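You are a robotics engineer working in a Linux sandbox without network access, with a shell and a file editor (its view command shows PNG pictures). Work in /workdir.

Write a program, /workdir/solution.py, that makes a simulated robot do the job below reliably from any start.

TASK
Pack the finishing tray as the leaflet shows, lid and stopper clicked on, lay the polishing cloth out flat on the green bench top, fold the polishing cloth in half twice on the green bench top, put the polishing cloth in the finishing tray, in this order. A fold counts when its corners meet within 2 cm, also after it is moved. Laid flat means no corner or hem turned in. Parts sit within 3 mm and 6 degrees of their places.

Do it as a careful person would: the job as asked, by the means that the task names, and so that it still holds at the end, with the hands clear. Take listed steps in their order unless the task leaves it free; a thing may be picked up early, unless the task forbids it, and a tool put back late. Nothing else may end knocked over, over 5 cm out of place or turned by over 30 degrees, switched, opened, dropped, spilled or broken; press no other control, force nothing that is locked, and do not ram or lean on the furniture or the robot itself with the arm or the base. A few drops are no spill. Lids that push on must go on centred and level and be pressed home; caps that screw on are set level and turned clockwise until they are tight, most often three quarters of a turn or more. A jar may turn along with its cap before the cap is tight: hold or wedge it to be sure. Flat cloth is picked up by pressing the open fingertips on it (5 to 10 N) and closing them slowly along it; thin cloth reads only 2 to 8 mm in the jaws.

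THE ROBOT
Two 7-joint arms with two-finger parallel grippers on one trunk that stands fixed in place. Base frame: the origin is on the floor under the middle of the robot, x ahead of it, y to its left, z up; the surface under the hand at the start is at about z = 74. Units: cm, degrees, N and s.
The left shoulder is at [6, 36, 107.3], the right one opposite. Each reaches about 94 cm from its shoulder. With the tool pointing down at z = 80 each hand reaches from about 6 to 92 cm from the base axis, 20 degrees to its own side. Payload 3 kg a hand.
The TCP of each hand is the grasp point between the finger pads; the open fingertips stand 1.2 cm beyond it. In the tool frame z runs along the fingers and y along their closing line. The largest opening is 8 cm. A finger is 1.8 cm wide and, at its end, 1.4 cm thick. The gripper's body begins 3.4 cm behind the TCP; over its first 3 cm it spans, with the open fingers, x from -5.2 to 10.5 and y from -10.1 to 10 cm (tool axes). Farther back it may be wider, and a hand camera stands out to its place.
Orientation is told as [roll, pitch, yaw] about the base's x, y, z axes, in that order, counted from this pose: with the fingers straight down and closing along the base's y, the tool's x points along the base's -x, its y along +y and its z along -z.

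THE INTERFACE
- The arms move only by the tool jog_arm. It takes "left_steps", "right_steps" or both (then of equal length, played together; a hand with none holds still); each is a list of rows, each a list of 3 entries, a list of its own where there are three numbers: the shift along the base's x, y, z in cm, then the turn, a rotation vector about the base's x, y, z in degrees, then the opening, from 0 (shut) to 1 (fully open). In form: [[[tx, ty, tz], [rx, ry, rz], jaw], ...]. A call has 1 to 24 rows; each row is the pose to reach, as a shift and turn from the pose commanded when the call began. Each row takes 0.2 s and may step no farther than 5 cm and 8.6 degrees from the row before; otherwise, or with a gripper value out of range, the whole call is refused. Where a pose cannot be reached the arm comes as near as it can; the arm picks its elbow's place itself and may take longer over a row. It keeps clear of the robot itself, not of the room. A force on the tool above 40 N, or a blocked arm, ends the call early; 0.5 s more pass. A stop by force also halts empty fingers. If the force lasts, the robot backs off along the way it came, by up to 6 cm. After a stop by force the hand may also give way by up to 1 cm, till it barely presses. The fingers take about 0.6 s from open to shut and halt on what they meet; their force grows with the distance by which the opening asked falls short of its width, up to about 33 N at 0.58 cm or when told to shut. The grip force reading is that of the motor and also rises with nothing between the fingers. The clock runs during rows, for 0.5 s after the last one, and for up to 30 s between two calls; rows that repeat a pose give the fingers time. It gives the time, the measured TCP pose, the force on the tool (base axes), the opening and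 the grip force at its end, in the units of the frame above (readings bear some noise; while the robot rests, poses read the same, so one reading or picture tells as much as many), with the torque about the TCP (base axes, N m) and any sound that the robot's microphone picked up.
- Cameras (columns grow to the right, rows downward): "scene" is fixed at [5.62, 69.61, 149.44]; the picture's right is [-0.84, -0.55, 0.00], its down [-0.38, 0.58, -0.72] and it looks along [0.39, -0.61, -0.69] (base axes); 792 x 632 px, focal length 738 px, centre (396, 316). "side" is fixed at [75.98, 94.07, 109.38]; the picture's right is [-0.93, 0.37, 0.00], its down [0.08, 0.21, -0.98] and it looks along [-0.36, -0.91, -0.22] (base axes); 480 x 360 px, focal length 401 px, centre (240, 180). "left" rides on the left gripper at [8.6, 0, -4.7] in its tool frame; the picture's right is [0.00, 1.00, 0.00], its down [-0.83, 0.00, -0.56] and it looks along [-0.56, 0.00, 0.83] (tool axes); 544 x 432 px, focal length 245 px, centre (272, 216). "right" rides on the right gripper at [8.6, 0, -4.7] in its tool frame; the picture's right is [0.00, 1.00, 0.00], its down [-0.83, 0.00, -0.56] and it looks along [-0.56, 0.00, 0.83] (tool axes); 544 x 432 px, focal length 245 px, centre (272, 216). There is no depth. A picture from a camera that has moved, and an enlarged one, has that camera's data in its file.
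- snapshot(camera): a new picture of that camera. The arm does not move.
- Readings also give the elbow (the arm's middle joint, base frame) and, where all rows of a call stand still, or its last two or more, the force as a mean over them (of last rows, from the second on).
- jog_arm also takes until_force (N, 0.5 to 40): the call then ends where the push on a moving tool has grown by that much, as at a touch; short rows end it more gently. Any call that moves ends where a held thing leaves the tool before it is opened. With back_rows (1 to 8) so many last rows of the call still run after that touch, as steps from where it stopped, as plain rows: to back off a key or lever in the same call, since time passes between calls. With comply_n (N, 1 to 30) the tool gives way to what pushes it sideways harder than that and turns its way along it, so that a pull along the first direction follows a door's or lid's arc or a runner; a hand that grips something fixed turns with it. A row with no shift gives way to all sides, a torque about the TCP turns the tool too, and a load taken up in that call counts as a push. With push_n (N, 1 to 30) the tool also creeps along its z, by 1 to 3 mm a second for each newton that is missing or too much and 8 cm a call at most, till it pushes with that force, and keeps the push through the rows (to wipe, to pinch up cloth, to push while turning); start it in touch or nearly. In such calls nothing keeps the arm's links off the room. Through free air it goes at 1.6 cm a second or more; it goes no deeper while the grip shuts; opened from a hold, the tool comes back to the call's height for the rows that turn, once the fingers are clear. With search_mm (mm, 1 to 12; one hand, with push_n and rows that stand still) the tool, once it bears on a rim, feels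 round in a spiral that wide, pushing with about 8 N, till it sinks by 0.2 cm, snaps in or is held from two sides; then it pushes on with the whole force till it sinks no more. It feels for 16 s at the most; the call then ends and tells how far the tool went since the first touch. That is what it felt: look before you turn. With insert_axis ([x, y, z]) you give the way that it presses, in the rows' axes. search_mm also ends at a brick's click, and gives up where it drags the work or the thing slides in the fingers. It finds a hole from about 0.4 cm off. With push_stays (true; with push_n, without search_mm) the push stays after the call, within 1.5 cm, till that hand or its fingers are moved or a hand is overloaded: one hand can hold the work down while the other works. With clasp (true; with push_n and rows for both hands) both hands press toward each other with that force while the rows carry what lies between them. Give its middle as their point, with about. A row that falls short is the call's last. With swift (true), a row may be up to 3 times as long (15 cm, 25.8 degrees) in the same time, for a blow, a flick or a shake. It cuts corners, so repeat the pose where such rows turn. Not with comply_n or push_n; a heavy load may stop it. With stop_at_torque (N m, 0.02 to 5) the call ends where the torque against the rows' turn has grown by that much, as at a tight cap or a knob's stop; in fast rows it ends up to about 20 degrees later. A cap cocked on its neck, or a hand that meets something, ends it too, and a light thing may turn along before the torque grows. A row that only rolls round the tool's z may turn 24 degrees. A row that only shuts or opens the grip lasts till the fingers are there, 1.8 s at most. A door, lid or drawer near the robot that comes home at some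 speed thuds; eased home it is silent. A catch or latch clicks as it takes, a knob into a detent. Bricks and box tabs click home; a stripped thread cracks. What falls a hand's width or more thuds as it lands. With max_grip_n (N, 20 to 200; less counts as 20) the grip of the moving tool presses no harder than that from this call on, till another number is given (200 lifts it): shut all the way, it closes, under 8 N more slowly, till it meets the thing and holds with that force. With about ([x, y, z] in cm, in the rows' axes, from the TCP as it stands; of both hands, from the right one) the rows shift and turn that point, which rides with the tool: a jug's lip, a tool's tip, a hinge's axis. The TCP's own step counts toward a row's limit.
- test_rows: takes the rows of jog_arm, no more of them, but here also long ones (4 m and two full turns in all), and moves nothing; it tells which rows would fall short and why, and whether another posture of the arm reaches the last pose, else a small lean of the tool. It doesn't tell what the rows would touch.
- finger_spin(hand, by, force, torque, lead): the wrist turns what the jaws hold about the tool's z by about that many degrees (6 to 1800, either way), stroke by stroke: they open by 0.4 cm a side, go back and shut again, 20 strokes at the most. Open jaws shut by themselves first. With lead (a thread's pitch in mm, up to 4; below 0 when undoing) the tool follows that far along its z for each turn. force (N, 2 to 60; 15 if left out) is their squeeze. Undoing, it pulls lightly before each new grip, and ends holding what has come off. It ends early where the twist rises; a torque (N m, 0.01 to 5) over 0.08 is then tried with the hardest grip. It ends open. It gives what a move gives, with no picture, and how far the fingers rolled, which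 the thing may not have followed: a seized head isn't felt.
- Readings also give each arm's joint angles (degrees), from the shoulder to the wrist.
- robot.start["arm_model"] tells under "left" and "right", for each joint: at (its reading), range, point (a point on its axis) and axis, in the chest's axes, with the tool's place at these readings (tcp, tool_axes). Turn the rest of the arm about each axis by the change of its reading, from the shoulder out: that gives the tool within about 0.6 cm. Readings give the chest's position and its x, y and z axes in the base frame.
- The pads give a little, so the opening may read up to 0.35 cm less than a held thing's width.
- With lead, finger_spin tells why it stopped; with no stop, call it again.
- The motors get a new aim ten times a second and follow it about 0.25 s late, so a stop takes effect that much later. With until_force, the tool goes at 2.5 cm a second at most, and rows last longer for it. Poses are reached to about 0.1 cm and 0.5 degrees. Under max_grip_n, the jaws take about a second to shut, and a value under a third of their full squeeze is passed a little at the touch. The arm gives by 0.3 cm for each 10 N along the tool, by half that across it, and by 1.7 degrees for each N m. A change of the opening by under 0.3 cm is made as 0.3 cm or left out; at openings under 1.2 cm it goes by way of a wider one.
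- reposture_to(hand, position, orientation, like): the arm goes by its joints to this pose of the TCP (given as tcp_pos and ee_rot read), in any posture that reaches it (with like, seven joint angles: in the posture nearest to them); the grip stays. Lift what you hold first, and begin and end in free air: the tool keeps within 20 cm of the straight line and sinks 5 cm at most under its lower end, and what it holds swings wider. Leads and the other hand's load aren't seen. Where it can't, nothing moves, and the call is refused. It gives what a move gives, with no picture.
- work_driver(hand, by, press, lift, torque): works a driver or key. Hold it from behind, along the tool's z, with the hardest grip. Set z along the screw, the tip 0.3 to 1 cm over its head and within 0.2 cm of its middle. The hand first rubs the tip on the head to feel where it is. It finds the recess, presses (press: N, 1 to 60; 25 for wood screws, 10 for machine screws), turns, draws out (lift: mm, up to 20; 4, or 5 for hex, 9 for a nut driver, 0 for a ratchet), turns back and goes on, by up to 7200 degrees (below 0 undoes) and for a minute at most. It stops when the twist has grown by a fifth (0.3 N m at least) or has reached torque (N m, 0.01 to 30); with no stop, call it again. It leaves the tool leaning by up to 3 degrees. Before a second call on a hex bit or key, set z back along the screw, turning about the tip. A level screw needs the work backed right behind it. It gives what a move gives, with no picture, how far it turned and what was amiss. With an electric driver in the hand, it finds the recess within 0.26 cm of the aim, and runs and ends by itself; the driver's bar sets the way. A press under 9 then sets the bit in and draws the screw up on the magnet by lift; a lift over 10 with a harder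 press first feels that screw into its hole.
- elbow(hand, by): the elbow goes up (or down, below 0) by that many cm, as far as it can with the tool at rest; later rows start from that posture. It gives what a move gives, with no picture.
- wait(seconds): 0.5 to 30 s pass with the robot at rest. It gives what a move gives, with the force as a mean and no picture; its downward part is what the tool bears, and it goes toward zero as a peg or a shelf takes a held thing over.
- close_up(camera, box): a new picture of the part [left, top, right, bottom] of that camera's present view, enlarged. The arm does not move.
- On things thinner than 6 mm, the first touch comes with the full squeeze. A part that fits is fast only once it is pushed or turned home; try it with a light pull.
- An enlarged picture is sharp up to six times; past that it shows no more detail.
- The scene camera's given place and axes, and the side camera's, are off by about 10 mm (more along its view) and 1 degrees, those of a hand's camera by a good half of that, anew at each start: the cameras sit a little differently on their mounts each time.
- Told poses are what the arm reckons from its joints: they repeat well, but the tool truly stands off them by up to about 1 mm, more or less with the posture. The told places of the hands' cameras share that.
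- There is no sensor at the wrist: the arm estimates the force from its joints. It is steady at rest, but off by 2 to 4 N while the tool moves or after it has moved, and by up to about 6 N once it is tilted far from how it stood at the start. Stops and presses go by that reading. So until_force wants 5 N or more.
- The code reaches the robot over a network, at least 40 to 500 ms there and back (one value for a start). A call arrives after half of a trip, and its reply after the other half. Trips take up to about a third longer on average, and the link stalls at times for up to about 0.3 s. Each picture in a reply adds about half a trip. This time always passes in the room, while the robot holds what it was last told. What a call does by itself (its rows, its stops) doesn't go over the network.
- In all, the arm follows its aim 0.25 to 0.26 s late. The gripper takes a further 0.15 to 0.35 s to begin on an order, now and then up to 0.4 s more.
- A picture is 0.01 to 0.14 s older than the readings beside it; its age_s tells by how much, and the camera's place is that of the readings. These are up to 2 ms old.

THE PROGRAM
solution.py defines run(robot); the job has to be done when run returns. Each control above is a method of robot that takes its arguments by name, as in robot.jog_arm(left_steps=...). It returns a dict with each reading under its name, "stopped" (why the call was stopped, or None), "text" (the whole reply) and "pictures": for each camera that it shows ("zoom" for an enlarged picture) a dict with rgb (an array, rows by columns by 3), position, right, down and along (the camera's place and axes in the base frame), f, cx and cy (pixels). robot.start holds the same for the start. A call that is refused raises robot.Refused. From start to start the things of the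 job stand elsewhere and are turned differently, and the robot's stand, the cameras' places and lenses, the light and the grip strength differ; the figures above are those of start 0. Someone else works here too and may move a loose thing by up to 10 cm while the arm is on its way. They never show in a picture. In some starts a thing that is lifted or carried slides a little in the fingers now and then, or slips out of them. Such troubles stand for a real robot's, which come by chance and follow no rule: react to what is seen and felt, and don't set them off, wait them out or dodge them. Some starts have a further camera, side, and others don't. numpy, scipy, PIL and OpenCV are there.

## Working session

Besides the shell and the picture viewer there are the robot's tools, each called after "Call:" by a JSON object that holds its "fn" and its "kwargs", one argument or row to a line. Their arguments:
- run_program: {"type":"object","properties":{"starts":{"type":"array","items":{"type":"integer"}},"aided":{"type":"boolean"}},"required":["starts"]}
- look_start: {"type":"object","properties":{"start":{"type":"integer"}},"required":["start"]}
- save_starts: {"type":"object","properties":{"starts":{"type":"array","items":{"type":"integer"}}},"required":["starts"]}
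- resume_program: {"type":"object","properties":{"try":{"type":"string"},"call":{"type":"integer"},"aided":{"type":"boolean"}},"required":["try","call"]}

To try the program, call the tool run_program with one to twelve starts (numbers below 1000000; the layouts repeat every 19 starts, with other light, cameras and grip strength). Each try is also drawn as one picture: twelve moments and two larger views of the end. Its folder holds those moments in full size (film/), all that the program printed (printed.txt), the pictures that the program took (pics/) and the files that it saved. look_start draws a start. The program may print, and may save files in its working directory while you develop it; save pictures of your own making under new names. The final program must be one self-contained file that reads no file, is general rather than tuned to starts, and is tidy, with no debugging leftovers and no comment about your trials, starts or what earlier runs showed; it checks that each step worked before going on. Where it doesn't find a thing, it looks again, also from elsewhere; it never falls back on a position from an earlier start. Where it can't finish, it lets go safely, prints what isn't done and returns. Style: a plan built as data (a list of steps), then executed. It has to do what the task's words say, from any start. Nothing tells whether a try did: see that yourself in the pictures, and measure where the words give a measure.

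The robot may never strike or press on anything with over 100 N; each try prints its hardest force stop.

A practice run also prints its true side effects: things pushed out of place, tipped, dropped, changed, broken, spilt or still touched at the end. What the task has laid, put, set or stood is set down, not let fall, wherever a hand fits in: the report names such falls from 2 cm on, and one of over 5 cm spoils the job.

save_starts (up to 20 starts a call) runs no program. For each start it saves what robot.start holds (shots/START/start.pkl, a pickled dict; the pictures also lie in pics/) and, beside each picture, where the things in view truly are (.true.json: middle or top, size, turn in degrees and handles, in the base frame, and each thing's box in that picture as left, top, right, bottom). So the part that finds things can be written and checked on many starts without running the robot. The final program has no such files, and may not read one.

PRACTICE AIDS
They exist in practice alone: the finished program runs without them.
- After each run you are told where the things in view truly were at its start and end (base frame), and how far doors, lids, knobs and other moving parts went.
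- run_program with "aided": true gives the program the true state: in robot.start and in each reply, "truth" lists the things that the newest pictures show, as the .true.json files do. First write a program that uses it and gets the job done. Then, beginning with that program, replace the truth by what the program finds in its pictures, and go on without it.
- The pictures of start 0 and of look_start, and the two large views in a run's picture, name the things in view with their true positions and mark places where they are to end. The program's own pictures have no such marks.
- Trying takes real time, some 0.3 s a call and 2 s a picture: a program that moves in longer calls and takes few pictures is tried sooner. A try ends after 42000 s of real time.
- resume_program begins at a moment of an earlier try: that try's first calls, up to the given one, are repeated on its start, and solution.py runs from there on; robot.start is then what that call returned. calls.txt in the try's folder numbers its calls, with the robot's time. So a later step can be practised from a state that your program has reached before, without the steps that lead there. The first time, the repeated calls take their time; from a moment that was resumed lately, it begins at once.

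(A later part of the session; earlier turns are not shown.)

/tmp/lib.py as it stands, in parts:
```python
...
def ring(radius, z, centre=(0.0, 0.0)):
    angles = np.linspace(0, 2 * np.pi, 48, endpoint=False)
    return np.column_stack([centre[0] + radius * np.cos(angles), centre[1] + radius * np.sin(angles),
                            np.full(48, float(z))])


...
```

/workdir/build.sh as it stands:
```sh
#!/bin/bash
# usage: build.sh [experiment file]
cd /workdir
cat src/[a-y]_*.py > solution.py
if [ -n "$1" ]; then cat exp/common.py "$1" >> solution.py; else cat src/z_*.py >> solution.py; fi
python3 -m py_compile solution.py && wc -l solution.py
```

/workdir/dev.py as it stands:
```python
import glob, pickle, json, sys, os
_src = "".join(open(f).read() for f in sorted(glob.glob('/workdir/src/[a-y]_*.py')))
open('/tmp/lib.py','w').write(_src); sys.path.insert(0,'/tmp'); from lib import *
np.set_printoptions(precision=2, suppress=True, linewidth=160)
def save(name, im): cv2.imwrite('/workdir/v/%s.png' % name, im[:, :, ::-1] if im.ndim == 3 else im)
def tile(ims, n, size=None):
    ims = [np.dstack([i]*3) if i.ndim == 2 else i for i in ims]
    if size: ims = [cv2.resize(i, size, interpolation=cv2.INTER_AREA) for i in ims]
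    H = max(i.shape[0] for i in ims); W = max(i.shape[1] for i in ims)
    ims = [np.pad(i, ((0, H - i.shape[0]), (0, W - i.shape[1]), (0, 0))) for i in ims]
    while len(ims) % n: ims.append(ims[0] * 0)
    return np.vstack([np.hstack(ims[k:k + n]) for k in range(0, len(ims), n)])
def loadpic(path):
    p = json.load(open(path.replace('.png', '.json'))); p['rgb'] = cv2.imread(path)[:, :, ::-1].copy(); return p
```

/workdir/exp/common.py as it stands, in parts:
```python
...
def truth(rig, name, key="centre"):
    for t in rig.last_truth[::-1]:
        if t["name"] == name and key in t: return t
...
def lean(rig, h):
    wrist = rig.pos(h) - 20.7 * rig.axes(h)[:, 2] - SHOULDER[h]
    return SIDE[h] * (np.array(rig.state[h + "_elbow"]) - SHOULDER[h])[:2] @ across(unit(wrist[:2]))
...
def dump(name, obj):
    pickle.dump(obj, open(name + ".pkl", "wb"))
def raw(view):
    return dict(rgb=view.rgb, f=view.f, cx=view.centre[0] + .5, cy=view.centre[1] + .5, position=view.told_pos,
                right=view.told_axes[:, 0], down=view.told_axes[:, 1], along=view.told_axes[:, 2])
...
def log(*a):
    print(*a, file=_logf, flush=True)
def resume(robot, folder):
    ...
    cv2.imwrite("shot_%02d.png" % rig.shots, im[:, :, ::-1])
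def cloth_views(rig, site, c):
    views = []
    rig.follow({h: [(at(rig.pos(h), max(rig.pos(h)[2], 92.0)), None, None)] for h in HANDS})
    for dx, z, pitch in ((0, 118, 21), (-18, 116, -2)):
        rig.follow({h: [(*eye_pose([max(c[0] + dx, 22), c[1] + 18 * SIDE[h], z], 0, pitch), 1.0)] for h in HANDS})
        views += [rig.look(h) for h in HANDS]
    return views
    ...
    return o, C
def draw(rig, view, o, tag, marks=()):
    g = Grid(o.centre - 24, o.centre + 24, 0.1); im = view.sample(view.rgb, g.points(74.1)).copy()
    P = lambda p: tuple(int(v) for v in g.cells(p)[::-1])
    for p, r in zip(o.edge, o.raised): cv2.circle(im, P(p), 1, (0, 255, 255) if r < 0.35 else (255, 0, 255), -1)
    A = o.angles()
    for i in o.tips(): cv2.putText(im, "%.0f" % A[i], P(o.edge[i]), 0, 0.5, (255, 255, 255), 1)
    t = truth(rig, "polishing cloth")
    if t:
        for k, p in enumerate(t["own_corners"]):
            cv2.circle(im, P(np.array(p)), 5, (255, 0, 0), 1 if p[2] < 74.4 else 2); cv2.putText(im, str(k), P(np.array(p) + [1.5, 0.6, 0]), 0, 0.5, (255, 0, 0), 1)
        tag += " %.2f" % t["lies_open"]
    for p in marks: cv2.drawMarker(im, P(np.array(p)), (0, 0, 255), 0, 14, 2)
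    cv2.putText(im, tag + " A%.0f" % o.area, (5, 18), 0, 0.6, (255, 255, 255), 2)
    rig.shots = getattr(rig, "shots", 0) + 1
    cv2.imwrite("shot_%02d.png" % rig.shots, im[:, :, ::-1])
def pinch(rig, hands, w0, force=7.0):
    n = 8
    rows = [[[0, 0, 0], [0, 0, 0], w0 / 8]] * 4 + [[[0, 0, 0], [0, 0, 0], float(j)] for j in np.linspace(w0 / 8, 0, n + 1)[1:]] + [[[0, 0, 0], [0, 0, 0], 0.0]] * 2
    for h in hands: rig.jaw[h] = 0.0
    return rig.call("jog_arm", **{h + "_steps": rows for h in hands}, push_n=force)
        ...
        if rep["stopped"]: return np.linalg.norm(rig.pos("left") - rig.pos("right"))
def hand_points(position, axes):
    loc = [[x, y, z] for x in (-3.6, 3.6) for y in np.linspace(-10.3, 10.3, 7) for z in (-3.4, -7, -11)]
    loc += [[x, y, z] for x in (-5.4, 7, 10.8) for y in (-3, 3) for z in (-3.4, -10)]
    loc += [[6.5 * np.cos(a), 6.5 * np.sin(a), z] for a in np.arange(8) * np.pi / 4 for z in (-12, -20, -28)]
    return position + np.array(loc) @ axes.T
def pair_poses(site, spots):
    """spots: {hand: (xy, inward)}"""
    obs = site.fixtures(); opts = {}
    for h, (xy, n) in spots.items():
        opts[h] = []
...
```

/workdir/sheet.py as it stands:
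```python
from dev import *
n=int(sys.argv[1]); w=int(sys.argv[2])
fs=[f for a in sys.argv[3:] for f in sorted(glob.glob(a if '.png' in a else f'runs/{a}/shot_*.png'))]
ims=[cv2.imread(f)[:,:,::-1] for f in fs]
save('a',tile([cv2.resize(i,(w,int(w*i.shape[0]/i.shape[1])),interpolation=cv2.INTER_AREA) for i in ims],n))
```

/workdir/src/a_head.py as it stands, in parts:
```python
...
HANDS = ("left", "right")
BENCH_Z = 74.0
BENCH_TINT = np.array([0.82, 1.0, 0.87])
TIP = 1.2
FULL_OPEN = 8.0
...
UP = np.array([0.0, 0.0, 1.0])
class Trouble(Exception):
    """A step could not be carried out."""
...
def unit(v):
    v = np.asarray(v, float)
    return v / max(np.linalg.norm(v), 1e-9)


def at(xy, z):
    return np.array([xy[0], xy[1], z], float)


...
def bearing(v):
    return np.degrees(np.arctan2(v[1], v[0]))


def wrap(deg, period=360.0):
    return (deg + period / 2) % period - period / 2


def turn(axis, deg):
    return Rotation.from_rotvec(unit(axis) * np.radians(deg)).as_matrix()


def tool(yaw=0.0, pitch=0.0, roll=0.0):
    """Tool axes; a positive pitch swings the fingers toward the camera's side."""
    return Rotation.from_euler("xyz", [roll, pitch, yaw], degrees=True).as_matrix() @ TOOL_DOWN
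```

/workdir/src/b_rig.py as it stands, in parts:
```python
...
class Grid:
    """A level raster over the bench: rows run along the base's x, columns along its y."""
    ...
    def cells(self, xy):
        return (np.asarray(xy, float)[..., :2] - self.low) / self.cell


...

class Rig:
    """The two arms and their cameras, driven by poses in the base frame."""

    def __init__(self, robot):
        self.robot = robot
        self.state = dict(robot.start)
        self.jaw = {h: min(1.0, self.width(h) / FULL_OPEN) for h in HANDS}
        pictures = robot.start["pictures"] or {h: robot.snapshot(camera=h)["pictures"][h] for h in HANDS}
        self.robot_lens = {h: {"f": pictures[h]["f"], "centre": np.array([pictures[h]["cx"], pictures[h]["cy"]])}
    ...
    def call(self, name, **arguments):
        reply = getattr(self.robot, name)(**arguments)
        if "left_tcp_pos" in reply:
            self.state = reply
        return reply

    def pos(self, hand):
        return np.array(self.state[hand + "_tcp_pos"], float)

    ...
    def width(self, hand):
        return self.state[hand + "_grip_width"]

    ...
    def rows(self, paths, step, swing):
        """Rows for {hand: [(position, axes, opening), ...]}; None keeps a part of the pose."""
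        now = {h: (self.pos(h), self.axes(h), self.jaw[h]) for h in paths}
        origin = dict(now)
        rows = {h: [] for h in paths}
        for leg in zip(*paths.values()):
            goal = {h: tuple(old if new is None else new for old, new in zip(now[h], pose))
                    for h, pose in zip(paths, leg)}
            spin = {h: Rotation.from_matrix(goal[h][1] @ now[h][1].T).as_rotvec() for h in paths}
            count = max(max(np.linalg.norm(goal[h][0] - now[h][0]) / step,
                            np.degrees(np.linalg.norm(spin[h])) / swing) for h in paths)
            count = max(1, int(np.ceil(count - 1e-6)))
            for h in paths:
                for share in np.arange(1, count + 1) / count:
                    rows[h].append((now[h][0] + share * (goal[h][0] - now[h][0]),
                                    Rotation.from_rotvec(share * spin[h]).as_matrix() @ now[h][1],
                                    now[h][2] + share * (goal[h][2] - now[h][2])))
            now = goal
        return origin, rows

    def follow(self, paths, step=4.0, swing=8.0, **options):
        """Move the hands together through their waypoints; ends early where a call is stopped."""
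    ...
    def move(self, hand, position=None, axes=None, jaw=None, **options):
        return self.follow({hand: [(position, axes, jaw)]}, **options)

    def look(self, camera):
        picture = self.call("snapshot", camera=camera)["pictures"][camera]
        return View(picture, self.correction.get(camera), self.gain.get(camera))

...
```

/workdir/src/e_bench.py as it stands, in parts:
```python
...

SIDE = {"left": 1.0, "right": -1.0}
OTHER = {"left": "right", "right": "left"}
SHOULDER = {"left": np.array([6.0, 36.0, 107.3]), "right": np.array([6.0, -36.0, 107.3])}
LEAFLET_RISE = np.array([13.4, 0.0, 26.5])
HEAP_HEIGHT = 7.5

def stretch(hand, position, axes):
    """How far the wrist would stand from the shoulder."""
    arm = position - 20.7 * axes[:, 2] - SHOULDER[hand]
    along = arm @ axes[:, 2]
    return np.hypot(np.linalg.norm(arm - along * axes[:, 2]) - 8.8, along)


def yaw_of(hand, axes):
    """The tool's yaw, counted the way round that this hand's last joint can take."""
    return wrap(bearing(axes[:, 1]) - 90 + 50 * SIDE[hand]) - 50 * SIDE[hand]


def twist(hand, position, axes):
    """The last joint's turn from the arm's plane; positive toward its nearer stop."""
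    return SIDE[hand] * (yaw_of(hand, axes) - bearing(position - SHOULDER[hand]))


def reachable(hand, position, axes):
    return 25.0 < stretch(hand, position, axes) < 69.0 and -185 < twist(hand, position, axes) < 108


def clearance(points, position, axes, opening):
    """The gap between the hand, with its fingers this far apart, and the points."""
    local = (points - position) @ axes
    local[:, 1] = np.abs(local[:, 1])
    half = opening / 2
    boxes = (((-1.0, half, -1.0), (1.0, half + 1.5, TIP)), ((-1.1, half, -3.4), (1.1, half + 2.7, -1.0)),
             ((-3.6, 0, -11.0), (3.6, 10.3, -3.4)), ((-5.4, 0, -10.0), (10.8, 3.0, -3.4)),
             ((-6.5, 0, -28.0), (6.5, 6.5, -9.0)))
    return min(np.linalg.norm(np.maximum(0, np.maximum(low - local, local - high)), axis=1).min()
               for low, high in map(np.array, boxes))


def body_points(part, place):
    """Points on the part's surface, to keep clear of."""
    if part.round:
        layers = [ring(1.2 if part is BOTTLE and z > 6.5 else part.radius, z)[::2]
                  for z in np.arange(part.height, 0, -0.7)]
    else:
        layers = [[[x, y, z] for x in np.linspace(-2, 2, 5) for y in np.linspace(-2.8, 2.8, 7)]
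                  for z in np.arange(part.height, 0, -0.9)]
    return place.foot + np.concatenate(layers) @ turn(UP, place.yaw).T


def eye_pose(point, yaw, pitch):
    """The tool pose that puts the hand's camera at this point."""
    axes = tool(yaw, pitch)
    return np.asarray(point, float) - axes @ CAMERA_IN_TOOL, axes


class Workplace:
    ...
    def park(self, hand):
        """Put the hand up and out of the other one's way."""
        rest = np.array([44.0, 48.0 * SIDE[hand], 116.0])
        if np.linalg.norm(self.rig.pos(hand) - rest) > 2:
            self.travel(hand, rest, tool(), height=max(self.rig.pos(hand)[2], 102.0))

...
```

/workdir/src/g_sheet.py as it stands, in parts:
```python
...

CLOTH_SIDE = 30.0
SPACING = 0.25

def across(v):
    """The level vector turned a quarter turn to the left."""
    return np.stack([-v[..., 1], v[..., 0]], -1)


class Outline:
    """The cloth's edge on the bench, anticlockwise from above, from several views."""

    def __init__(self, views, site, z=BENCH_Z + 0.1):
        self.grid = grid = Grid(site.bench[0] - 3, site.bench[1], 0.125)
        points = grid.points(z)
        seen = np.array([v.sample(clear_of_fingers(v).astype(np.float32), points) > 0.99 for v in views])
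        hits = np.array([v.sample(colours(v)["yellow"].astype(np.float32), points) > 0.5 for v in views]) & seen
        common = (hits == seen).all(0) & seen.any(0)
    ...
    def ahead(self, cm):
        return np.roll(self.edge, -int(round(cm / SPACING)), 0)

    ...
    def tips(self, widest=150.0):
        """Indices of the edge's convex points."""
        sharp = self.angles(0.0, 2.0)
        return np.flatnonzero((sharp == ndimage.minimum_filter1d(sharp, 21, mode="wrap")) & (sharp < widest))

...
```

View /workdir/v/a.png

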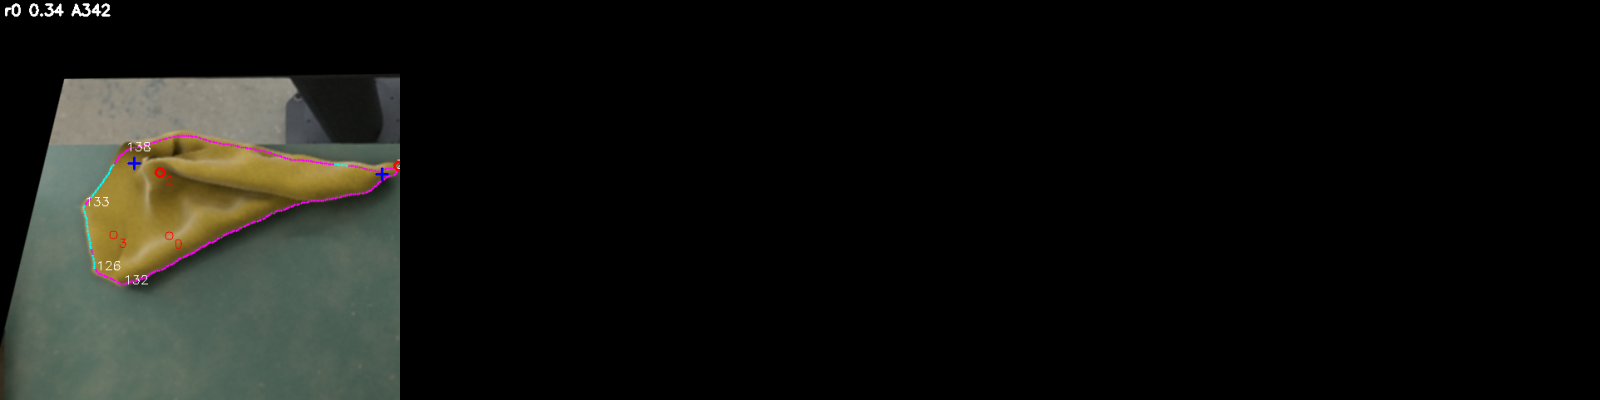

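```bash
cd /workdir && sed -n '3,8p;11,24p' runs/011_start0/log.txt | cut -c1-250
```

```text
#4  t=379 (18s) l [63.26, 14.13, 106.13] [0, 0, -45] w0.20 F[0.0, 0.1, 0.6] e-0 r [63.19, -14.07, 106.1] [0, 0, 45] w0.28 F[-0.9, -0.2, -0.1] e1  
#5  t=383 (15s) l [30.02, 13.98, 76.33] [0, 0, -45] w0.20 F[-0.1, 0.3, -0.1] e1 r [30.02, -14.0, 76.42] [0, 0, 45] w0.28 F[-0.1, 0.8, 2.9] e2  
#6  t=386 (7s) l [28.01, 16.96, 88.24] [0, 0, -45] w4.52 F[-0.3, -0.1, 1.6] e-9 r [28.09, -17.01, 88.3] [0, 0, 45] w4.48 F[-0.4, 1.0, 0.7] e-10  
#7  t=387 (1s) l [28.04, 16.96, 92.09] [0, 0, -45] w4.52 F[0.4, 0.1, 0.1] e-11 r [28.16, -17.03, 91.96] [0, 0, 45] w4.48 F[0.8, -0.6, 0.9] e-11  
#8  t=390 (2s) l [50.38, 17.98, 110.51] [0, 21, 0] w8.00 F[-1.0, 1.3, -1.3] e-0 r [50.19, -17.98, 110.56] [0, 21, 0] w7.96 F[-0.2, 0.2, 0.4] e-1  
#11  t=393 (1s) l [34.8, 18.01, 111.59] [0, -2, 0] w8.00 F[0.1, 0.2, 0.4] e-16 r [34.95, -17.99, 111.63] [0, -2, 0] w7.96 F[-0.7, -0.8, -0.2] e-16  
#14  t=398 (3s) l [31.14, 13.71, 84.03] [0, 0, -68] w4.48 F[0.0, 0.0, 0.8] e-2 r [29.82, -16.06, 83.94] [0, 0, 35] w4.52 F[1.0, -0.3, 1.6] e-22  
#15 elbow t=400 (1s) r [29.81, -16.01, 83.96] [0, 0, 35] w4.52 F[-1.1, 0.3, -0.1] e-2  {'right hand out of reach, ': 'row 1'}
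#16  t=402 (3s) l [31.26, 13.77, 75.66] [0, 0, -68] w4.48 F[-1.2, 0.2, 0.3] e4 r [29.96, -16.08, 75.72] [0, 0, 34] w4.52 F[-1.2, 0.3, -0.1] e2  
#17  t=403 (4s) l [31.22, 13.76, 75.29] [0, 0, -68] w4.48 F[-0.7, 0.1, 0.0] e4 r [29.98, -16.13, 75.5] [0, 0, 34] w3.60 F[-0.5, 0.7, 0.9] e2 stopped in row 5 (left hand): the force  {'stops so far': '1, the hardest at 40 N'}
#18  t=408 (5s) l [52.44, 14.49, 109.98] [0, 0, -65] w0.00 F[0.2, 0.3, -0.4] e-2 r [52.39, -14.5, 109.98] [0, 0, 37] w0.00 F[0.2, -0.5, 0.7] e-2  {'stops so far': '1, the hardest at 40 N'}
#19  t=412 (3s) l [52.4, 18.47, 109.97] [0, 0, -65] w0.00 F[-0.2, -1.3, -0.5] e-3 r [52.35, -18.42, 109.91] [0, 0, 37] w0.00 F[-0.6, 0.5, 0.7] e-2  {'stops so far': '1, the hardest at 40 N'}
#20  t=417 (3s) l [52.38, 22.53, 109.97] [0, 0, -65] w0.00 F[0.6, -0.3, -0.7] e-4 r [52.35, -22.45, 109.96] [0, 0, 37] w0.00 F[-1.3, -0.3, -1.1] e-3  {'stops so far': '1, the hardest at 40 N'}
d 44.98001111605021
CLOTH hang [[38.6, -11.8, 74.1], [30.2, 15.8, 75.1], [30.9, -13.0, 76.6], [38.5, -18.5, 74.1]] open 0.34 top 77.6
#22  t=419 (1s) l [63.32, 21.67, 96.49] [0, 0, -65] w0.00 F[-0.5, 0.0, 0.2] e3 r [63.33, -21.71, 96.57] [0, 0, 37] w0.00 F[-1.0, -1.2, 1.7] e3  {'stops so far': '1, the hardest at 40 N'}
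#23  t=423 (3s) l [30.06, 21.78, 76.36] [0, 0, -65] w0.00 F[-0.9, 0.5, 0.8] e4 r [29.96, -21.67, 76.3] [0, 0, 37] w0.00 F[-0.4, -0.5, 1.5] e2  {'stops so far': '1, the hardest at 40 N'}
#24  t=426 (2s) l [30.04, 21.81, 79.57] [0, 0, -65] w4.48 F[-0.7, 0.1, 0.5] e3 r [30.04, -21.78, 79.61] [0, 0, 37] w4.48 F[-1.1, 0.2, -0.9] e3  {'left hand out of reach, a': 'row 5 (row 5: joint 4 at its end (1 is at the shoulder); short by 0.8 cm an
#25  t=426 (1s) l [30.1, 21.76, 79.6] [0, 0, -65] w4.48 F[-0.9, 0.6, 0.5] e3 r [30.03, -21.78, 79.61] [0, 0, 37] w4.48 F[-0.7, -0.5, -0.6] e3  {'left hand out of reach, a': 'row 1 (row 1: joint 4 at its end (1 is at the shoulder); short by 3.1 cm and
#26  t=428 (1s) l [30.1, 21.77, 79.69] [0, 0, -65] w4.80 F[-0.7, 0.1, 0.7] e3 r [30.03, -21.78, 79.61] [0, 0, 37] w4.80 F[-0.1, 0.2, -0.7] e3  {'left hand out of reach, a': 'row 1 (row 1: joint 4 at its end (1 is at the shoulder); short by 3.6 cm and
```

```bash
cd /workdir && python3 - <<'E'
import re
s=open('src/a_head.py').read()
if 'SHOULDER' not in s:
    s=s.replace('BENCH_Z = 74.0','''SIDE = {"left": 1.0, "right": -1.0}
OTHER = {"left": "right", "right": "left"}
SHOULDER = {"left": np.array([6.0, 36.0, 107.3]), "right": np.array([6.0, -36.0, 107.3])}
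BENCH_Z = 74.0''')
    s=s.replace('''def wrap(deg''','''def across(v):
    """The level vector turned a quarter turn to the left."""
    return np.stack([-v[..., 1], v[..., 0]], -1)


def wrap(deg''')
open('src/a_head.py','w').write(s)
e=open('src/e_bench.py').read()
e=e.replace('''SIDE = {"left": 1.0, "right": -1.0}
OTHER = {"left": "right", "right": "left"}
SHOULDER = {"left": np.array([6.0, 36.0, 107.3]), "right": np.array([6.0, -36.0, 107.3])}
''','')
i,j=e.index('def stretch('),e.index('def clearance(')
reach=e[i:j]; e=e[:i]+e[j:]
e=e.replace('rest = np.array([44.0, 48.0 * SIDE[hand], 116.0])','rest = np.array([38.0, 58.0 * SIDE[hand], 116.0])')
e=e.replace('''def body_points(''','''def hand_points(position, axes):
    """Points on the hand and wrist, for the other hand to keep clear of."""
    body = [[x, y, z] for x in (-3.6, 3.6) for y in np.linspace(-10.3, 10.3, 7) for z in (-3.4, -7, -11)]
    camera = [[x, y, z] for x in (-5.4, 7, 10.8) for y in (-3, 3) for z in (-3.4, -10)]
    wrist = [ring(6.5, z)[::6] for z in (-12, -20, -28)]
    return position + np.vstack([body, camera, *wrist]) @ axes.T


def body_points(''')
open('src/e_bench.py','w').write(e)
reach=reach.replace('''    return 25.0 < stretch(hand, position, axes) < 69.0 and -185 < twist(hand, position, axes) < 108
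''','''    """Whether the hand can take this pose and rise straight up from it."""
    nearest = min(stretch(hand, position + UP * rise, axes) for rise in (0, 6, 12, 18))
    return (nearest > NEAREST + 0.5 and stretch(hand, position, axes) < FARTHEST
            and -185 < twist(hand, position, axes) < 108)


def keep_off(hand, position, axes):
    """The position, moved away from the shoulder if the elbow could not fold that far."""
    while stretch(hand, position, axes) < NEAREST:
        position = position + 0.2 * unit(at(position - 20.7 * axes[:, 2] - SHOULDER[hand], 0))
    return position
''')
b=open('src/b_rig.py').read()
b=b.replace('class Rig:','NEAREST, FARTHEST = 22.3, 69.0\n\n\n'+reach+'class Rig:')
b=b.replace('''                    rows[h].append((now[h][0] + share * (goal[h][0] - now[h][0]),
                                    Rotation.from_rotvec(share * spin[h]).as_matrix() @ now[h][1],
                                    now[h][2] + share * (goal[h][2] - now[h][2])))
            now = goal''','''                    axes = Rotation.from_rotvec(share * spin[h]).as_matrix() @ now[h][1]
                    rows[h].append((keep_off(h, now[h][0] + share * (goal[h][0] - now[h][0]), axes), axes,
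                                    now[h][2] + share * (goal[h][2] - now[h][2])))
            now = goal''')
b=b.replace('''    def look(self, camera):''','''    def raise_elbows(self):
        """Bring back an elbow that has swung in toward the other arm."""
        for h in HANDS:
            wrist = self.pos(h) - 20.7 * self.axes(h)[:, 2] - SHOULDER[h]
            if SIDE[h] * (self.state[h + "_elbow"] - SHOULDER[h])[:2] @ across(unit(wrist[:2])) < -6:
                self.call("elbow", hand=h, by=20)

    def look(self, camera):''')
open('src/b_rig.py','w').write(b)
g=open('src/g_sheet.py').read()
i,j=g.index('def across'),g.index('class Outline')
g=g[:i]+g[j:]
g+='''
    def run(self, index, way):
        """How far the edge goes on straight from this point, forward (1) or backward (-1)."""
        points = np.roll(self.edge, -index, 0)[::way][:int(1.1 * CLOTH_SIDE / SPACING)] - self.edge[index]
        for last in range(len(points) - 1, 0, -1):
            if np.abs(points[:last] @ across(unit(points[last]))).max() < 0.45 + 0.025 * last * SPACING:
                return last * SPACING
        return 0.0

    def corners(self):
        """Points that look like the cloth's own corners, as {index: likeness from 0 to 1}."""
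        angles = self.angles()
        raised = ndimage.uniform_filter1d(self.raised, 29, mode="wrap")
        return {i: np.exp(-0.5 * ((angles[i] - 88) / 17) ** 2) / (1 + (raised[i] / 0.9) ** 4)
                for i in self.tips(125.0)}
'''
open('src/g_sheet.py','w').write(g)
c=open('exp/common.py').read()
c=c[:c.index('def cloth_views')]+c[c.index('def draw('):c.index('def pinch(')]
c=c.replace('''    for i in o.tips(): cv2.putText(im, "%.0f" % A[i]''','''    Q = o.corners()
    for i in o.tips(): cv2.putText(im, "%.0f" % A[i] + ("/%.1f" % Q[i] if i in Q else "")''')
c+='''
def note(rig, views, o, tag):
    corners(rig, tag, cam=None); log("calls", rig.n)
    rig.looks = getattr(rig, "looks", 0) + 1
    dump("look_%02d" % rig.looks, dict(views=[(raw(v), rig.correction[h]) for v, h in zip(views, HANDS * 2)], truth=truth(rig, "polishing cloth")))
    draw(rig, views[0], o, "%d %s" % (rig.looks, tag)); rig.last_o = o
def mark(rig, pts):
    f = "shot_%02d.png" % rig.shots; im = cv2.imread(f); g = Grid(rig.last_o.centre - 24, rig.last_o.centre + 24, 0.1)
    for p in pts: cv2.drawMarker(im, tuple(int(v) for v in g.cells(p)[::-1]), (255, 0, 0), 0, 14, 2)
    cv2.imwrite(f, im)
'''
open('exp/common.py','w').write(c)
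E
cat > src/h_cloth.py <<'E'


# ---------------------------------------------------------------- handling the cloth

PINCH_OPENING = 4.0


def tip_height(axes):
    """How far the TCP stands above the fingers' lowest edge."""
    return TIP * abs(axes[2, 2]) + 0.9 * abs(axes[2, 0])


class ClothHands:
    """Looking at the cloth, pinching it up and laying it down."""

    def __init__(self, site):
        self.site, self.rig = site, site.rig
        self.front, self.back = site.bench[0][0], site.leaflet[:, 0].min()
        self.middle = np.array([(self.front + self.back) / 2, max(0.0, site.tray.foot[1] + 38)])
        self.where = site.heap[:, :2].mean(0) if len(site.heap) else self.middle

    def lift_hands(self, z=100.0):
        self.rig.follow({h: [(at(self.rig.pos(h), max(self.rig.pos(h)[2], z)), None, None)] for h in HANDS})

    def look(self, tag=""):
        rig, views = self.rig, []
        self.lift_hands()
        x, y = min(self.where[0], 56.0), float(np.clip(self.where[1], -8, 14))
        for back, z, pitch in ((0, 119, 21), (18, 117, -2)):
            poses = {h: eye_pose([max(x - back, 22), y + 18 * SIDE[h], z], 0, pitch) for h in HANDS}
            midway = {h: tool(yaw_of(h, rig.axes(h)) / 2) for h in HANDS}
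            rig.follow({h: [((rig.pos(h) + poses[h][0]) / 2, midway[h], 1.0), (*poses[h], 1.0)] for h in HANDS})
            views += [rig.look(h) for h in HANDS]
        outline = Outline(views, self.site)
        self.where = outline.centre
        note(rig, views, outline, tag)
        return outline

    def pinches(self, hand, xy, inward, swivel=70):
        """Poses for a pinch here as (cost, position, axes), best first; the camera faces outward."""
        obstacles, found = self.site.obstacles(), []
        for off in (0, 20, -20, 45, -45, 70, -70, 180, 160, -160, 135, -135):
            for pitch in (0, 15, 30, -15, -30):
                axes = tool(bearing(inward) + off, pitch)
                position = at(xy, BENCH_Z + 0.1 + tip_height(axes))
                if (abs(wrap(off, 180)) <= swivel and pitch > -20 and reachable(hand, position, axes)
                        and clearance(obstacles, position, axes, PINCH_OPENING) > 0.8):
                    found.append((abs(wrap(off, 180)) / 30 + (abs(off) > 90) + abs(pitch) / 15, position, axes))
        return sorted(found, key=lambda pinch: pinch[0])

    def pinch_pair(self, first, second):
        """Poses for both hands at these two (point, inward) spots, or None."""
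        best = (np.inf, None)
        for left, right in ((first, second), (second, first)):
            if unit(left[0] - right[0])[1] < -0.2:
                continue
            for a in self.pinches("left", *left)[:16]:
                for b in self.pinches("right", *right)[:16]:
                    cost = a[0] + b[0] - unit(left[0] - right[0])[1]
                    if cost < best[0] and clearance(hand_points(*a[1:]), *b[1:], PINCH_OPENING) > 3.0:
                        best = (cost, {"left": a[1:], "right": b[1:]})
        return best[1]

    def pinch(self, poses, opening=PINCH_OPENING):
        """Press the open fingertips on the cloth and close them along it; whether every hand holds it."""
        rig, jaw, legs = self.rig, opening / FULL_OPEN, {}
        mark(rig, [p for p, _ in poses.values()])
        for h, (position, axes) in poses.items():
            wide = at(position[:2] + [-3, 6 * SIDE[h] * (len(poses) - 1)], 101.0)
            midway = tool((yaw_of(h, rig.axes(h)) + yaw_of(h, axes)) / 2)
            legs[h] = [((rig.pos(h) + wide) / 2, midway, jaw), (wide, axes, jaw), (at(position, 85.0), axes, jaw)]
        rig.follow(legs)
        rig.raise_elbows()
        rig.follow({h: [(position + UP * 1.2, axes, None)] for h, (position, axes) in poses.items()}, step=2.0)
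        for h, (position, axes) in poses.items():
            if np.linalg.norm((rig.pos(h) - position)[:2]) > 1.0:
                return False
            rig.move(h, position - UP * 0.5, axes, step=0.25, until_force=6.0)
            closing = [jaw] * 4 + list(np.linspace(jaw, 0, 9)[1:]) + [0.0] * 2
            rig.call("jog_arm", **{h + "_steps": [[[0, 0, 0], [0, 0, 0], float(j)] for j in closing]}, push_n=7.0)
            rig.jaw[h] = 0.0
        rig.follow({h: [(rig.pos(h) + UP * 3, None, None)] for h in poses}, step=1.5)
        return all(self.holds(h) for h in poses)

    def holds(self, hand):
        return 0.08 < self.rig.width(hand) < 1.5

    def release(self, hands=HANDS, opening=PINCH_OPENING):
        rig, jaw = self.rig, opening / FULL_OPEN
        rig.follow({h: [(None, None, jaw / 2), (None, None, jaw), (None, None, jaw), (None, None, jaw),
                        (rig.pos(h) + UP * 8, None, None)] for h in hands}, step=2.0)

    def trail(self, outline):
        """Lift the cloth by a tip and draw it far along the bench, so that its lowest corner trails."""
        rig, site = self.rig, self.site
        angles = outline.angles()
        for index in sorted(outline.tips(170.0), key=lambda i: angles[i]):
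            inward = outline.inward(index)
            options = self.pinches("left", outline.edge[index] + 1.8 * inward, inward)
            if options:
                break
        else:
            raise Trouble("no edge of the cloth is within reach")
        site.park("right")
        if not self.pinch({"left": options[0][1:]}):
            return self.release(["left"])
        x = float(np.clip(self.back - 17, 39, 52))
        start, end = np.array([x, site.tray.foot[1] + 15, 118.0]), np.array([x, site.bench[1][1] - 4, 76.5])
        axes = tool(-90, -35)
        while stretch("left", start, axes) > FARTHEST - 2:
            start[1] += 1.0
        here = rig.pos("left")
        rig.follow({"left": [(at((here + [x, here[1], 0]) / 2, 100), None, None),
                             (np.array([x, min(here[1], 20), 118]), tool((yaw_of("left", rig.axes("left")) - 90) / 2), None),
                             (start, axes, None)]}, step=3.0)
        corners(rig, "hang")
        rig.follow({"left": [(start + [0, 14, -6], None, None), (end + [0, -8, 2], tool(-90), None), (end, None, None)]}, step=3.0)
        self.release(["left"])
        self.where = end[:2] - [0, 22]

    def pull_taut(self):
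        """Move the hands apart until the cloth pulls; their distance, or None if it never did."""
        rig = self.rig
        while np.linalg.norm(rig.pos("left") - rig.pos("right")) < 1.45 * CLOTH_SIDE:
            apart = {h: [(rig.pos(h) + [0, 3.0 * SIDE[h], 0], None, None)] for h in HANDS}
            if rig.follow(apart, step=0.2, until_force=5.0)["stopped"] or not all(map(self.holds, HANDS)):
                break
        return np.linalg.norm(rig.pos("left") - rig.pos("right"))

    def hang_and_lay(self):
        """Lift the cloth in both hands, pull it taut and draw it toward the robot on to the bench."""
        rig = self.rig
        held = {h: rig.pos(h) for h in HANDS}
        centre, span = (held["left"] + held["right"]) / 2, held["left"] - held["right"]
        spin, gap = wrap(90 - bearing(span)), np.linalg.norm(span)
        top = np.array([self.back - 10, self.middle[1], 110.0])
        yaws = {h: SIDE[h] * np.clip(SIDE[h] * (yaw_of(h, rig.axes(h)) + spin), -135, 20) for h in HANDS}
        rig.follow({h: [(at((centre + top) / 2 + turn(UP, spin / 2) @ (held[h] - centre), 96),
                         turn(UP, spin / 2) @ rig.axes(h), None),
                        (top + [0, SIDE[h] * gap / 2, 0], tool(yaws[h]), None)] for h in HANDS}, step=2.5)
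        rig.raise_elbows()
        gap = self.pull_taut() - 1.2
        log("gap", gap + 1.2); corners(rig, "hang", "side")
        length = min(CLOTH_SIDE ** 2 / (gap + 2), 41 - gap / 2, 33) if not 24 < gap < 30.5 else 29.0
        shares = np.linspace(0, 1, 13)
        shares = shares * (1.5 - 0.5 * shares)
        xs = self.back - 1 + shares * (self.front + 3.5 - self.back + 1)
        zs = 76.0 + (length + 0.5) * np.sqrt(1 - shares)
        paths = {}
        for h in HANDS:
            points = [np.array([x, self.middle[1] + SIDE[h] * gap / 2, z]) for x, z in zip(xs, zs)]
            lean = next((a for a in (0, 10, 20, 30) if reachable(h, points[-1], turn((0, 1, 0), a) @ tool(yaws[h]))), 35)
            paths[h] = [(p, turn((0, 1, 0), lean * k) @ tool(yaws[h]), None) for p, k in zip(points, shares)]
        rig.follow({h: paths[h][:1] for h in HANDS}, step=2.0)
        rig.follow({h: paths[h][1:] for h in HANDS}, step=4.5)
        self.release()
        self.where = self.middle

    def choose_pair(self, outline):
        """Pinch poses at two neighbouring corners, or else at a corner and far along its hem."""
        found, likeness = [], outline.corners()
        spot = lambda i: (outline.edge[i] + 2.0 * outline.inward(i), outline.inward(i))
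        for i, a in likeness.items():
            for j, b in likeness.items():
                gap = np.linalg.norm(outline.edge[i] - outline.edge[j])
                if i < j and min(a, b) > 0.3 and 0.8 < gap / CLOTH_SIDE < 1.06:
                    found.append((2 + a * b - abs(gap / CLOTH_SIDE - 1), spot(i), spot(j)))
            for way in (1, -1):
                run = outline.run(i, way)
                if a > 0.4 and run > 13:
                    j = (i + way * int((run - 1.5) / SPACING)) % len(outline.edge)
                    inward = across(unit(outline.ahead(1.0)[j] - outline.ahead(-1.0)[j]))
                    found.append((a * run / CLOTH_SIDE, spot(i), (outline.edge[j] + 1.2 * inward, inward)))
        for _, first, second in sorted(found, key=lambda pair: -pair[0]):
            poses = self.pinch_pair(first, second)
            if poses:
                return poses
        return None

    def spread(self, rounds=8):
        for _ in range(rounds):
            outline = self.look()
            if outline.area > 0.94 * CLOTH_SIDE ** 2:
                return outline
            poses = self.choose_pair(outline)
            if poses is None:
                self.trail(outline)
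            elif self.pinch(poses):
                self.hang_and_lay()
            else:
                self.release()
        self.look()
E
cat > exp/c5.py <<'E'
def run(robot):
    rig, site = resume(robot, "006_start0")
    ch = ClothHands(site); ch.where = np.array([65., 20])
    ch.spread(4)
E
./build.sh exp/c5.py
```

```text
1340 solution.py
```

Call:
{"fn": "resume_program", "kwargs": {
  "try": "006_start0",
  "call": 151,
  "aided": true
}}

```text
start 0: the program ran to its end; ended at 469 s after 83 calls; force stops 0; side effects: none; picture: runs/012_start0/film.png
truly, at the start (base frame, cm): wax tin middle [37.1, 35.8, 76.0], turned -122.0 degrees; teak oil bottle middle [62.5, 32.5, 78.1], turned 125.0 degrees; cork rubbing block middle [49.5, 9.6, 75.8], turned -16.0 degrees; wax tin lid middle [39.0, 20.8, 74.6], turned 173.0 degrees; bottle stopper middle [46.8, 15.8, 75.2], turned 102.0 degrees; polishing cloth middle [69.9, 19.3, 75.8], its own corners [[64.9, 27.5, 74.2], [57.7, 20.6, 74.1], [79.7, 15.6, 74.1], [72.0, 25.3, 74.1]], 27% lying open; green bench top top [58.5, -10.0, 74.0], turned -90.0 degrees; finishing tray top [43.5, -43.0, 74.6], turned -90.0 degrees; leaflet middle [74.0, -16.7, 87.3], turned -91.0 degrees; finishing tray middle [47.0, -43.0, 75.4], turned -90.0 degrees
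truly, at the end (base frame, cm): wax tin middle [58.2, -36.0, 77.2], turned -143.0 degrees; teak oil bottle middle [58.2, -43.7, 79.3], turned 150.0 degrees; cork rubbing block middle [58.0, -51.2, 77.0], turned 88.0 degrees; wax tin lid middle [58.2, -36.0, 79.1], turned 152.0 degrees; bottle stopper middle [58.2, -43.7, 83.5], turned -1.0 degrees; polishing cloth middle [44.8, 7.7, 75.1], its own corners [[31.4, 17.4, 76.0], [55.1, 13.5, 75.5], [56.0, 2.4, 74.1], [48.3, 9.2, 75.8]], 33% lying open; green bench top top [58.5, -10.0, 74.0], turned -90.0 degrees; finishing tray top [43.5, -43.1, 74.6], turned -91.0 degrees
```

```bash
cd /workdir; grep -E "CLOTH|^gap |calls|reach|left the|stops" runs/012_start0/log.txt | grep -v elbow| cut -c1-260; python3 sheet.py 3 480 012_start0
```

```text
CLOTH  [[64.9, 27.5, 74.2], [57.7, 20.6, 74.1], [79.7, 15.6, 74.1], [72.0, 25.3, 74.1]] open 0.27 top 80.2
calls 8
CLOTH hang [[50.0, -30.7, 94.3], [46.3, -27.6, 115.9], [46.6, -29.0, 91.8], [50.1, -36.3, 80.3]] open 0.16 top 120.1
CLOTH  [[51.6, 17.5, 74.6], [46.9, 37.3, 74.1], [46.7, 6.9, 74.1], [48.6, -5.0, 74.2]] open 0.47 top 78.5
calls 28
CLOTH  [[53.7, 16.1, 75.3], [49.1, 36.8, 74.1], [47.2, 6.6, 74.1], [50.4, -6.1, 74.3]] open 0.49 top 77.8
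calls 44
CLOTH  [[56.3, 14.8, 77.0], [48.9, 36.9, 74.1], [47.1, 6.6, 74.1], [51.5, -4.8, 74.1]] open 0.48 top 78.1
calls 62
gap 20.440061154507344
CLOTH hang [[56.8, 16.8, 103.3], [48.5, 16.3, 77.8], [56.0, 13.4, 74.1], [57.3, 13.7, 91.8]] open 0.12 top 109.9
CLOTH  [[31.4, 17.4, 76.0], [55.1, 13.5, 75.5], [56.0, 2.4, 74.1], [48.3, 9.2, 75.8]] open 0.33 top 77.2
calls 83
```

View /workdir/v/a.png

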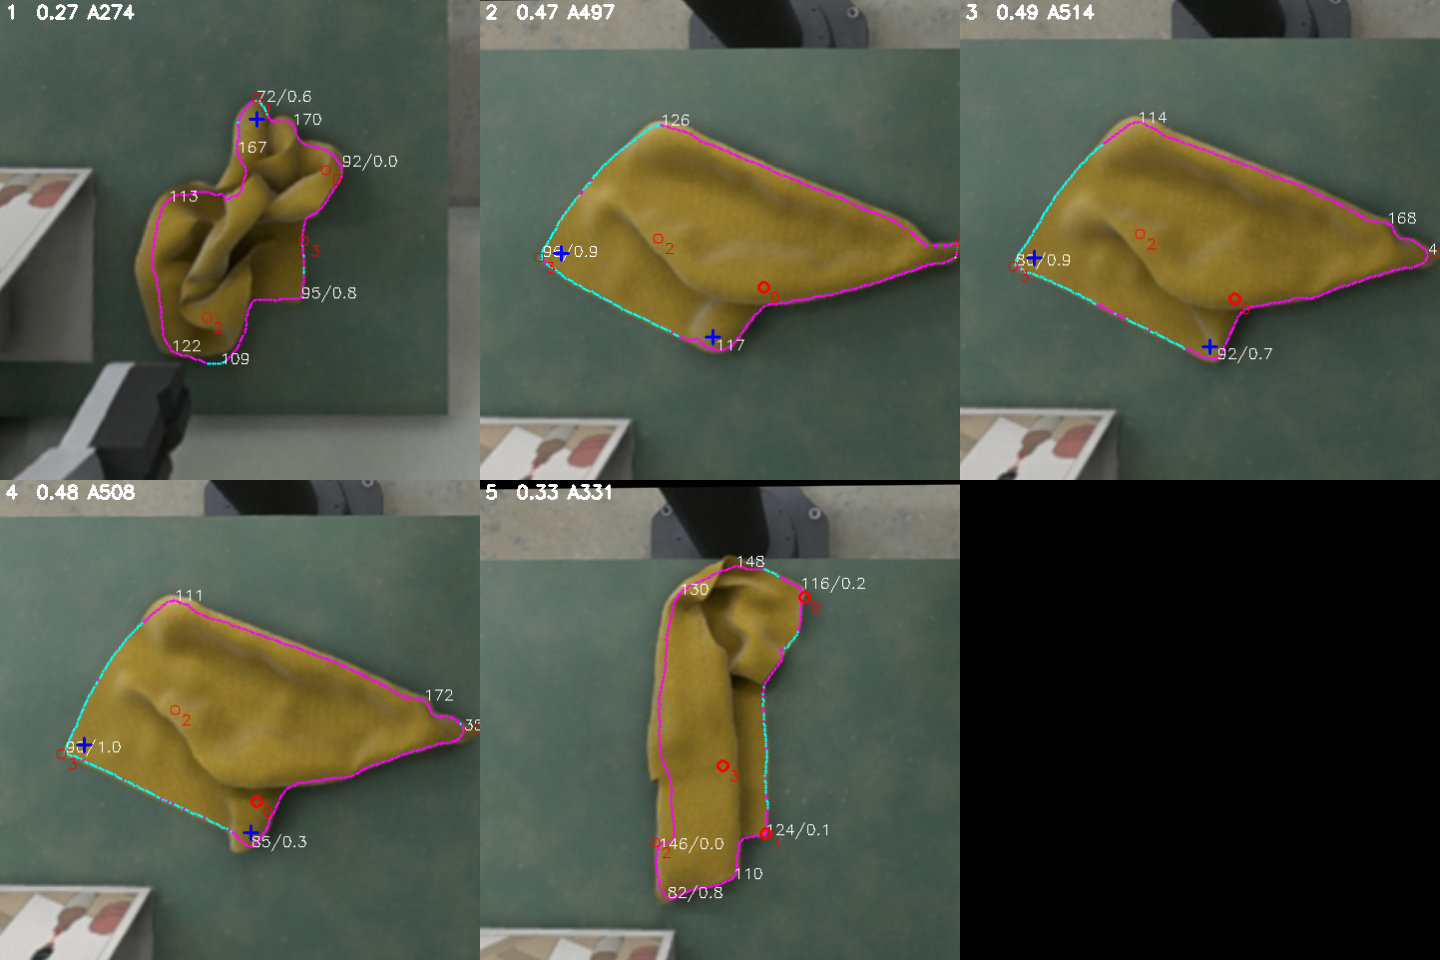

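```bash
cd /workdir && grep -E "^#(3[1-6]|6[5-9]|7[0-6]) " runs/012_start0/log.txt | cut -c1-200
```

```text
#31  t=337 (2s) l [56.53, 12.41, 76.48] [0, 0, -136] w4.00 F[-0.1, 0.2, -0.1] e-3 r [48.2, -2.73, 76.52] [0, 0, 81] w4.00 F[1.2, -0.1, 1.4] e5  
#32  t=339 (5s) l [56.59, 12.48, 75.46] [0, 0, -135] w4.00 F[0.2, 1.0, 0.6] e-3 stopped in row 7 (left hand): the force  
#33  t=349 (31s) l [56.66, 12.43, 75.38] [0, 0, -135] w0.16 F[-1.1, 1.4, 6.9] e-3  
#34  t=351 (7s) r [48.19, -2.7, 75.36] [0, 0, 81] w4.00 F[0.3, -0.5, 0.2] e5 stopped in row 7 (right hand): the force 
#35  t=356 (19s) r [48.24, -2.65, 75.35] [0, 0, 81] w0.00 F[-1.7, 0.3, 6.5] e6  
#36  t=357 (3s) l [56.7, 12.44, 78.33] [0, 0, -135] w0.16 F[-0.7, 1.1, 0.0] e-3 r [48.18, -2.78, 77.97] [0, 0, 81] w0.00 F[0.4, -0.7, -0.7] e5  
#65  t=422 (2s) l [59.44, 13.99, 76.58] [0, 0, -131] w4.04 F[-0.8, -0.1, 0.8] e19 r [50.65, -2.56, 76.61] [0, 0, 111] w4.00 F[0.1, 0.5, -0.2] e-1  
#66  t=424 (5s) l [59.47, 14.15, 75.47] [0, 0, -130] w4.04 F[-1.2, 0.3, 2.1] e19 stopped in row 7 (left hand): the force  
#67  t=433 (20s) l [59.52, 14.1, 75.4] [0, 0, -131] w0.24 F[-1.6, 1.0, 7.2] e19  
#68  t=435 (5s) r [50.66, -2.47, 75.35] [0, 0, 111] w4.00 F[0.5, 0.8, 1.0] e-1 stopped in row 8 (right hand): the force 
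#69  t=444 (23s) r [50.71, -2.44, 75.35] [0, 0, 111] w0.36 F[-0.8, 0.2, 6.6] e-1  
#70  t=445 (3s) l [59.48, 14.09, 78.36] [0, 0, -131] w0.24 F[-1.1, -0.1, -1.5] e19 r [50.61, -2.5, 78.0] [0, 0, 111] w0.32 F[0.0, 0.9, 0.1] e-1  
#71  t=448 (10s) l [54.35, 9.41, 110.09] [0, 0, -102] w0.24 F[-0.8, -1.7, -0.8] e13 r [54.38, -9.46, 109.98] [0, 0, 135] w0.32 F[-0.1, 2.1, -1.2] e0  
#72  t=450 (4s) l [54.37, 10.21, 110.03] [0, 0, -102] w0.24 F[-0.9, -0.8, -0.3] e13 r [54.42, -10.23, 110.03] [0, 0, 135] w0.16 F[-0.3, 1.0, 0.4] e-0 stopped in row 5 (right hand): the held  
#74  t=452 (6s) l [63.33, 9.59, 107.96] [0, 0, -102] w0.24 F[0.1, 1.2, -0.9] e13 r [63.34, -9.62, 107.9] [0, 0, 135] w0.00 F[-0.4, -0.9, 1.3] e-0  
#75  t=455 (10s) l [31.06, 9.64, 76.0] [0, 0, -102] w0.24 F[-0.8, 0.7, -0.2] e17 r [31.0, -9.61, 75.92] [0, 0, 135] w0.00 F[-0.2, 0.6, 1.0] e1  
#76  t=459 (7s) l [31.07, 9.59, 83.99] [0, 0, -102] w4.04 F[1.1, 0.7, 0.6] e16 r [31.09, -9.68, 83.98] [0, 0, 135] w4.00 F[-0.1, -0.6, 1.1] e-0  
```

```bash
cd /workdir && sed -i 's/^CLOTH_SIDE = 30.0/CLOTH_SIDE = 32.0/' src/g_sheet.py && sed -i 's/^PINCH_OPENING = 4.0/PINCH_OPENING = 5.0/; s/outline.edge\[i\] + 2.0 \* outline.inward(i)/outline.edge[i] + 4.2 * outline.inward(i)/; s/(run - 1.5) \/ SPACING/(run - 2.5) \/ SPACING/; s/outline.edge\[j\] + 1.2 \* inward/outline.edge[j] + 1.6 * inward/; s/outline.edge\[index\] + 1.8 \* inward/outline.edge[index] + 2.5 * inward/' src/h_cloth.py && python3 - <<'E'
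s=open('/workdir/src/h_cloth.py').read()
s=s.replace('''        rig.follow({h: [(rig.pos(h) + UP * 3, None, None)] for h in poses}, step=1.5)
''','''        rig.follow({h: [(rig.pos(h) + UP * 3, None, None)] for h in poses}, step=1.5)
        for h in poses: rig.look(h)
''')
s=s.replace("length = min(CLOTH_SIDE ** 2 / (gap + 2), 41 - gap / 2, 33) if not 24 < gap < 30.5 else 29.0","length = min(CLOTH_SIDE ** 2 / (gap + 4), 42 - gap / 2, 34) if not 23 < gap < 31 else 29.5")
open('/workdir/src/h_cloth.py','w').write(s)
E
cat > exp/c5.py <<'E'
def run(robot):
    rig, site = resume(robot, "006_start0")
    ch = ClothHands(site)
    ch.spread(3)
E
./build.sh exp/c5.py
cat > lg.sh <<'E'
#!/bin/bash
# usage: lg.sh run  -> short log
grep -E "CLOTH|^[a-z]|reach|held|stops" /workdir/runs/$1/log.txt | grep -v elbow | cut -c1-${2:-220}
E
chmod +x lg.sh
```

```text
1341 solution.py
```

Call:
{"fn": "resume_program", "kwargs": {
  "try": "012_start0",
  "call": 179,
  "aided": true
}}

```text
start 0: the program ran to its end; ended at 483 s after 77 calls; force stops 0; side effects: none; picture: runs/013_start0/film.png
truly, at the start (base frame, cm): wax tin middle [37.1, 35.8, 76.0], turned -122.0 degrees; teak oil bottle middle [62.5, 32.5, 78.1], turned 125.0 degrees; cork rubbing block middle [49.5, 9.6, 75.8], turned -16.0 degrees; wax tin lid middle [39.0, 20.8, 74.6], turned 173.0 degrees; bottle stopper middle [46.8, 15.8, 75.2], turned 102.0 degrees; polishing cloth middle [69.9, 19.3, 75.8], its own corners [[64.9, 27.5, 74.2], [57.7, 20.6, 74.1], [79.7, 15.6, 74.1], [72.0, 25.3, 74.1]], 27% lying open; green bench top top [58.5, -10.0, 74.0], turned -90.0 degrees; finishing tray top [43.5, -43.0, 74.6], turned -90.0 degrees; leaflet middle [74.0, -16.7, 87.3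], turned -91.0 degrees; finishing tray middle [47.0, -43.0, 75.4], turned -90.0 degrees
truly, at the end (base frame, cm): wax tin middle [58.2, -36.0, 77.2], turned -143.0 degrees; teak oil bottle middle [58.2, -43.7, 79.3], turned 150.0 degrees; cork rubbing block middle [58.0, -51.2, 77.0], turned 88.0 degrees; wax tin lid middle [58.2, -36.0, 79.1], turned 152.0 degrees; bottle stopper middle [58.2, -43.7, 83.5], turned -1.0 degrees; polishing cloth middle [40.2, 1.2, 74.6], its own corners [[35.1, -13.5, 75.0], [34.7, 15.4, 75.1], [54.6, 17.2, 74.1], [50.8, -13.9, 74.1]], 64% lying open; green bench top top [58.5, -10.0, 74.0], turned -90.0 degrees; finishing tray top [43.5, -43.1, 74.6], turned -91.0 degrees
```

```bash
cd /workdir; ./lg.sh 013_start0; python3 sheet.py 4 400 013_start0 'runs/013_start0/pics/*side.png'
```

```text
CLOTH  [[51.6, 17.5, 74.6], [46.9, 37.3, 74.1], [46.7, 6.9, 74.1], [48.6, -5.0, 74.2]] open 0.47 top 78.5
calls 8
gap 14.53014108672039
CLOTH hang [[55.3, 9.3, 101.7], [47.8, 9.2, 77.1], [58.3, -13.6, 80.9], [58.0, -8.9, 109.4]] open 0.13 top 111.0
CLOTH  [[33.4, 8.6, 75.2], [52.4, 9.9, 74.0], [52.7, -16.4, 74.3], [36.3, -8.8, 74.1]] open 0.55 top 77.8
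calls 31
gap 20.0301447823025
CLOTH hang [[50.9, -14.8, 80.6], [57.3, 13.1, 81.9], [54.9, 13.2, 110.6], [52.7, -4.9, 108.2]] open 0.14 top 110.9
CLOTH  [[47.5, -18.3, 74.1], [48.4, 14.3, 75.2], [34.5, 12.7, 74.4], [29.3, -4.6, 76.8]] open 0.61 top 77.1
calls 54
gap 26.00017307634701
CLOTH hang [[56.9, -14.3, 110.0], [54.4, 16.3, 110.0], [53.2, 15.5, 80.3], [52.1, -14.0, 82.2]] open 0.15 top 110.4
CLOTH  [[35.1, -13.5, 75.0], [34.7, 15.4, 75.1], [54.6, 17.2, 74.1], [50.8, -13.9, 74.1]] open 0.64 top 76.8
calls 77
```

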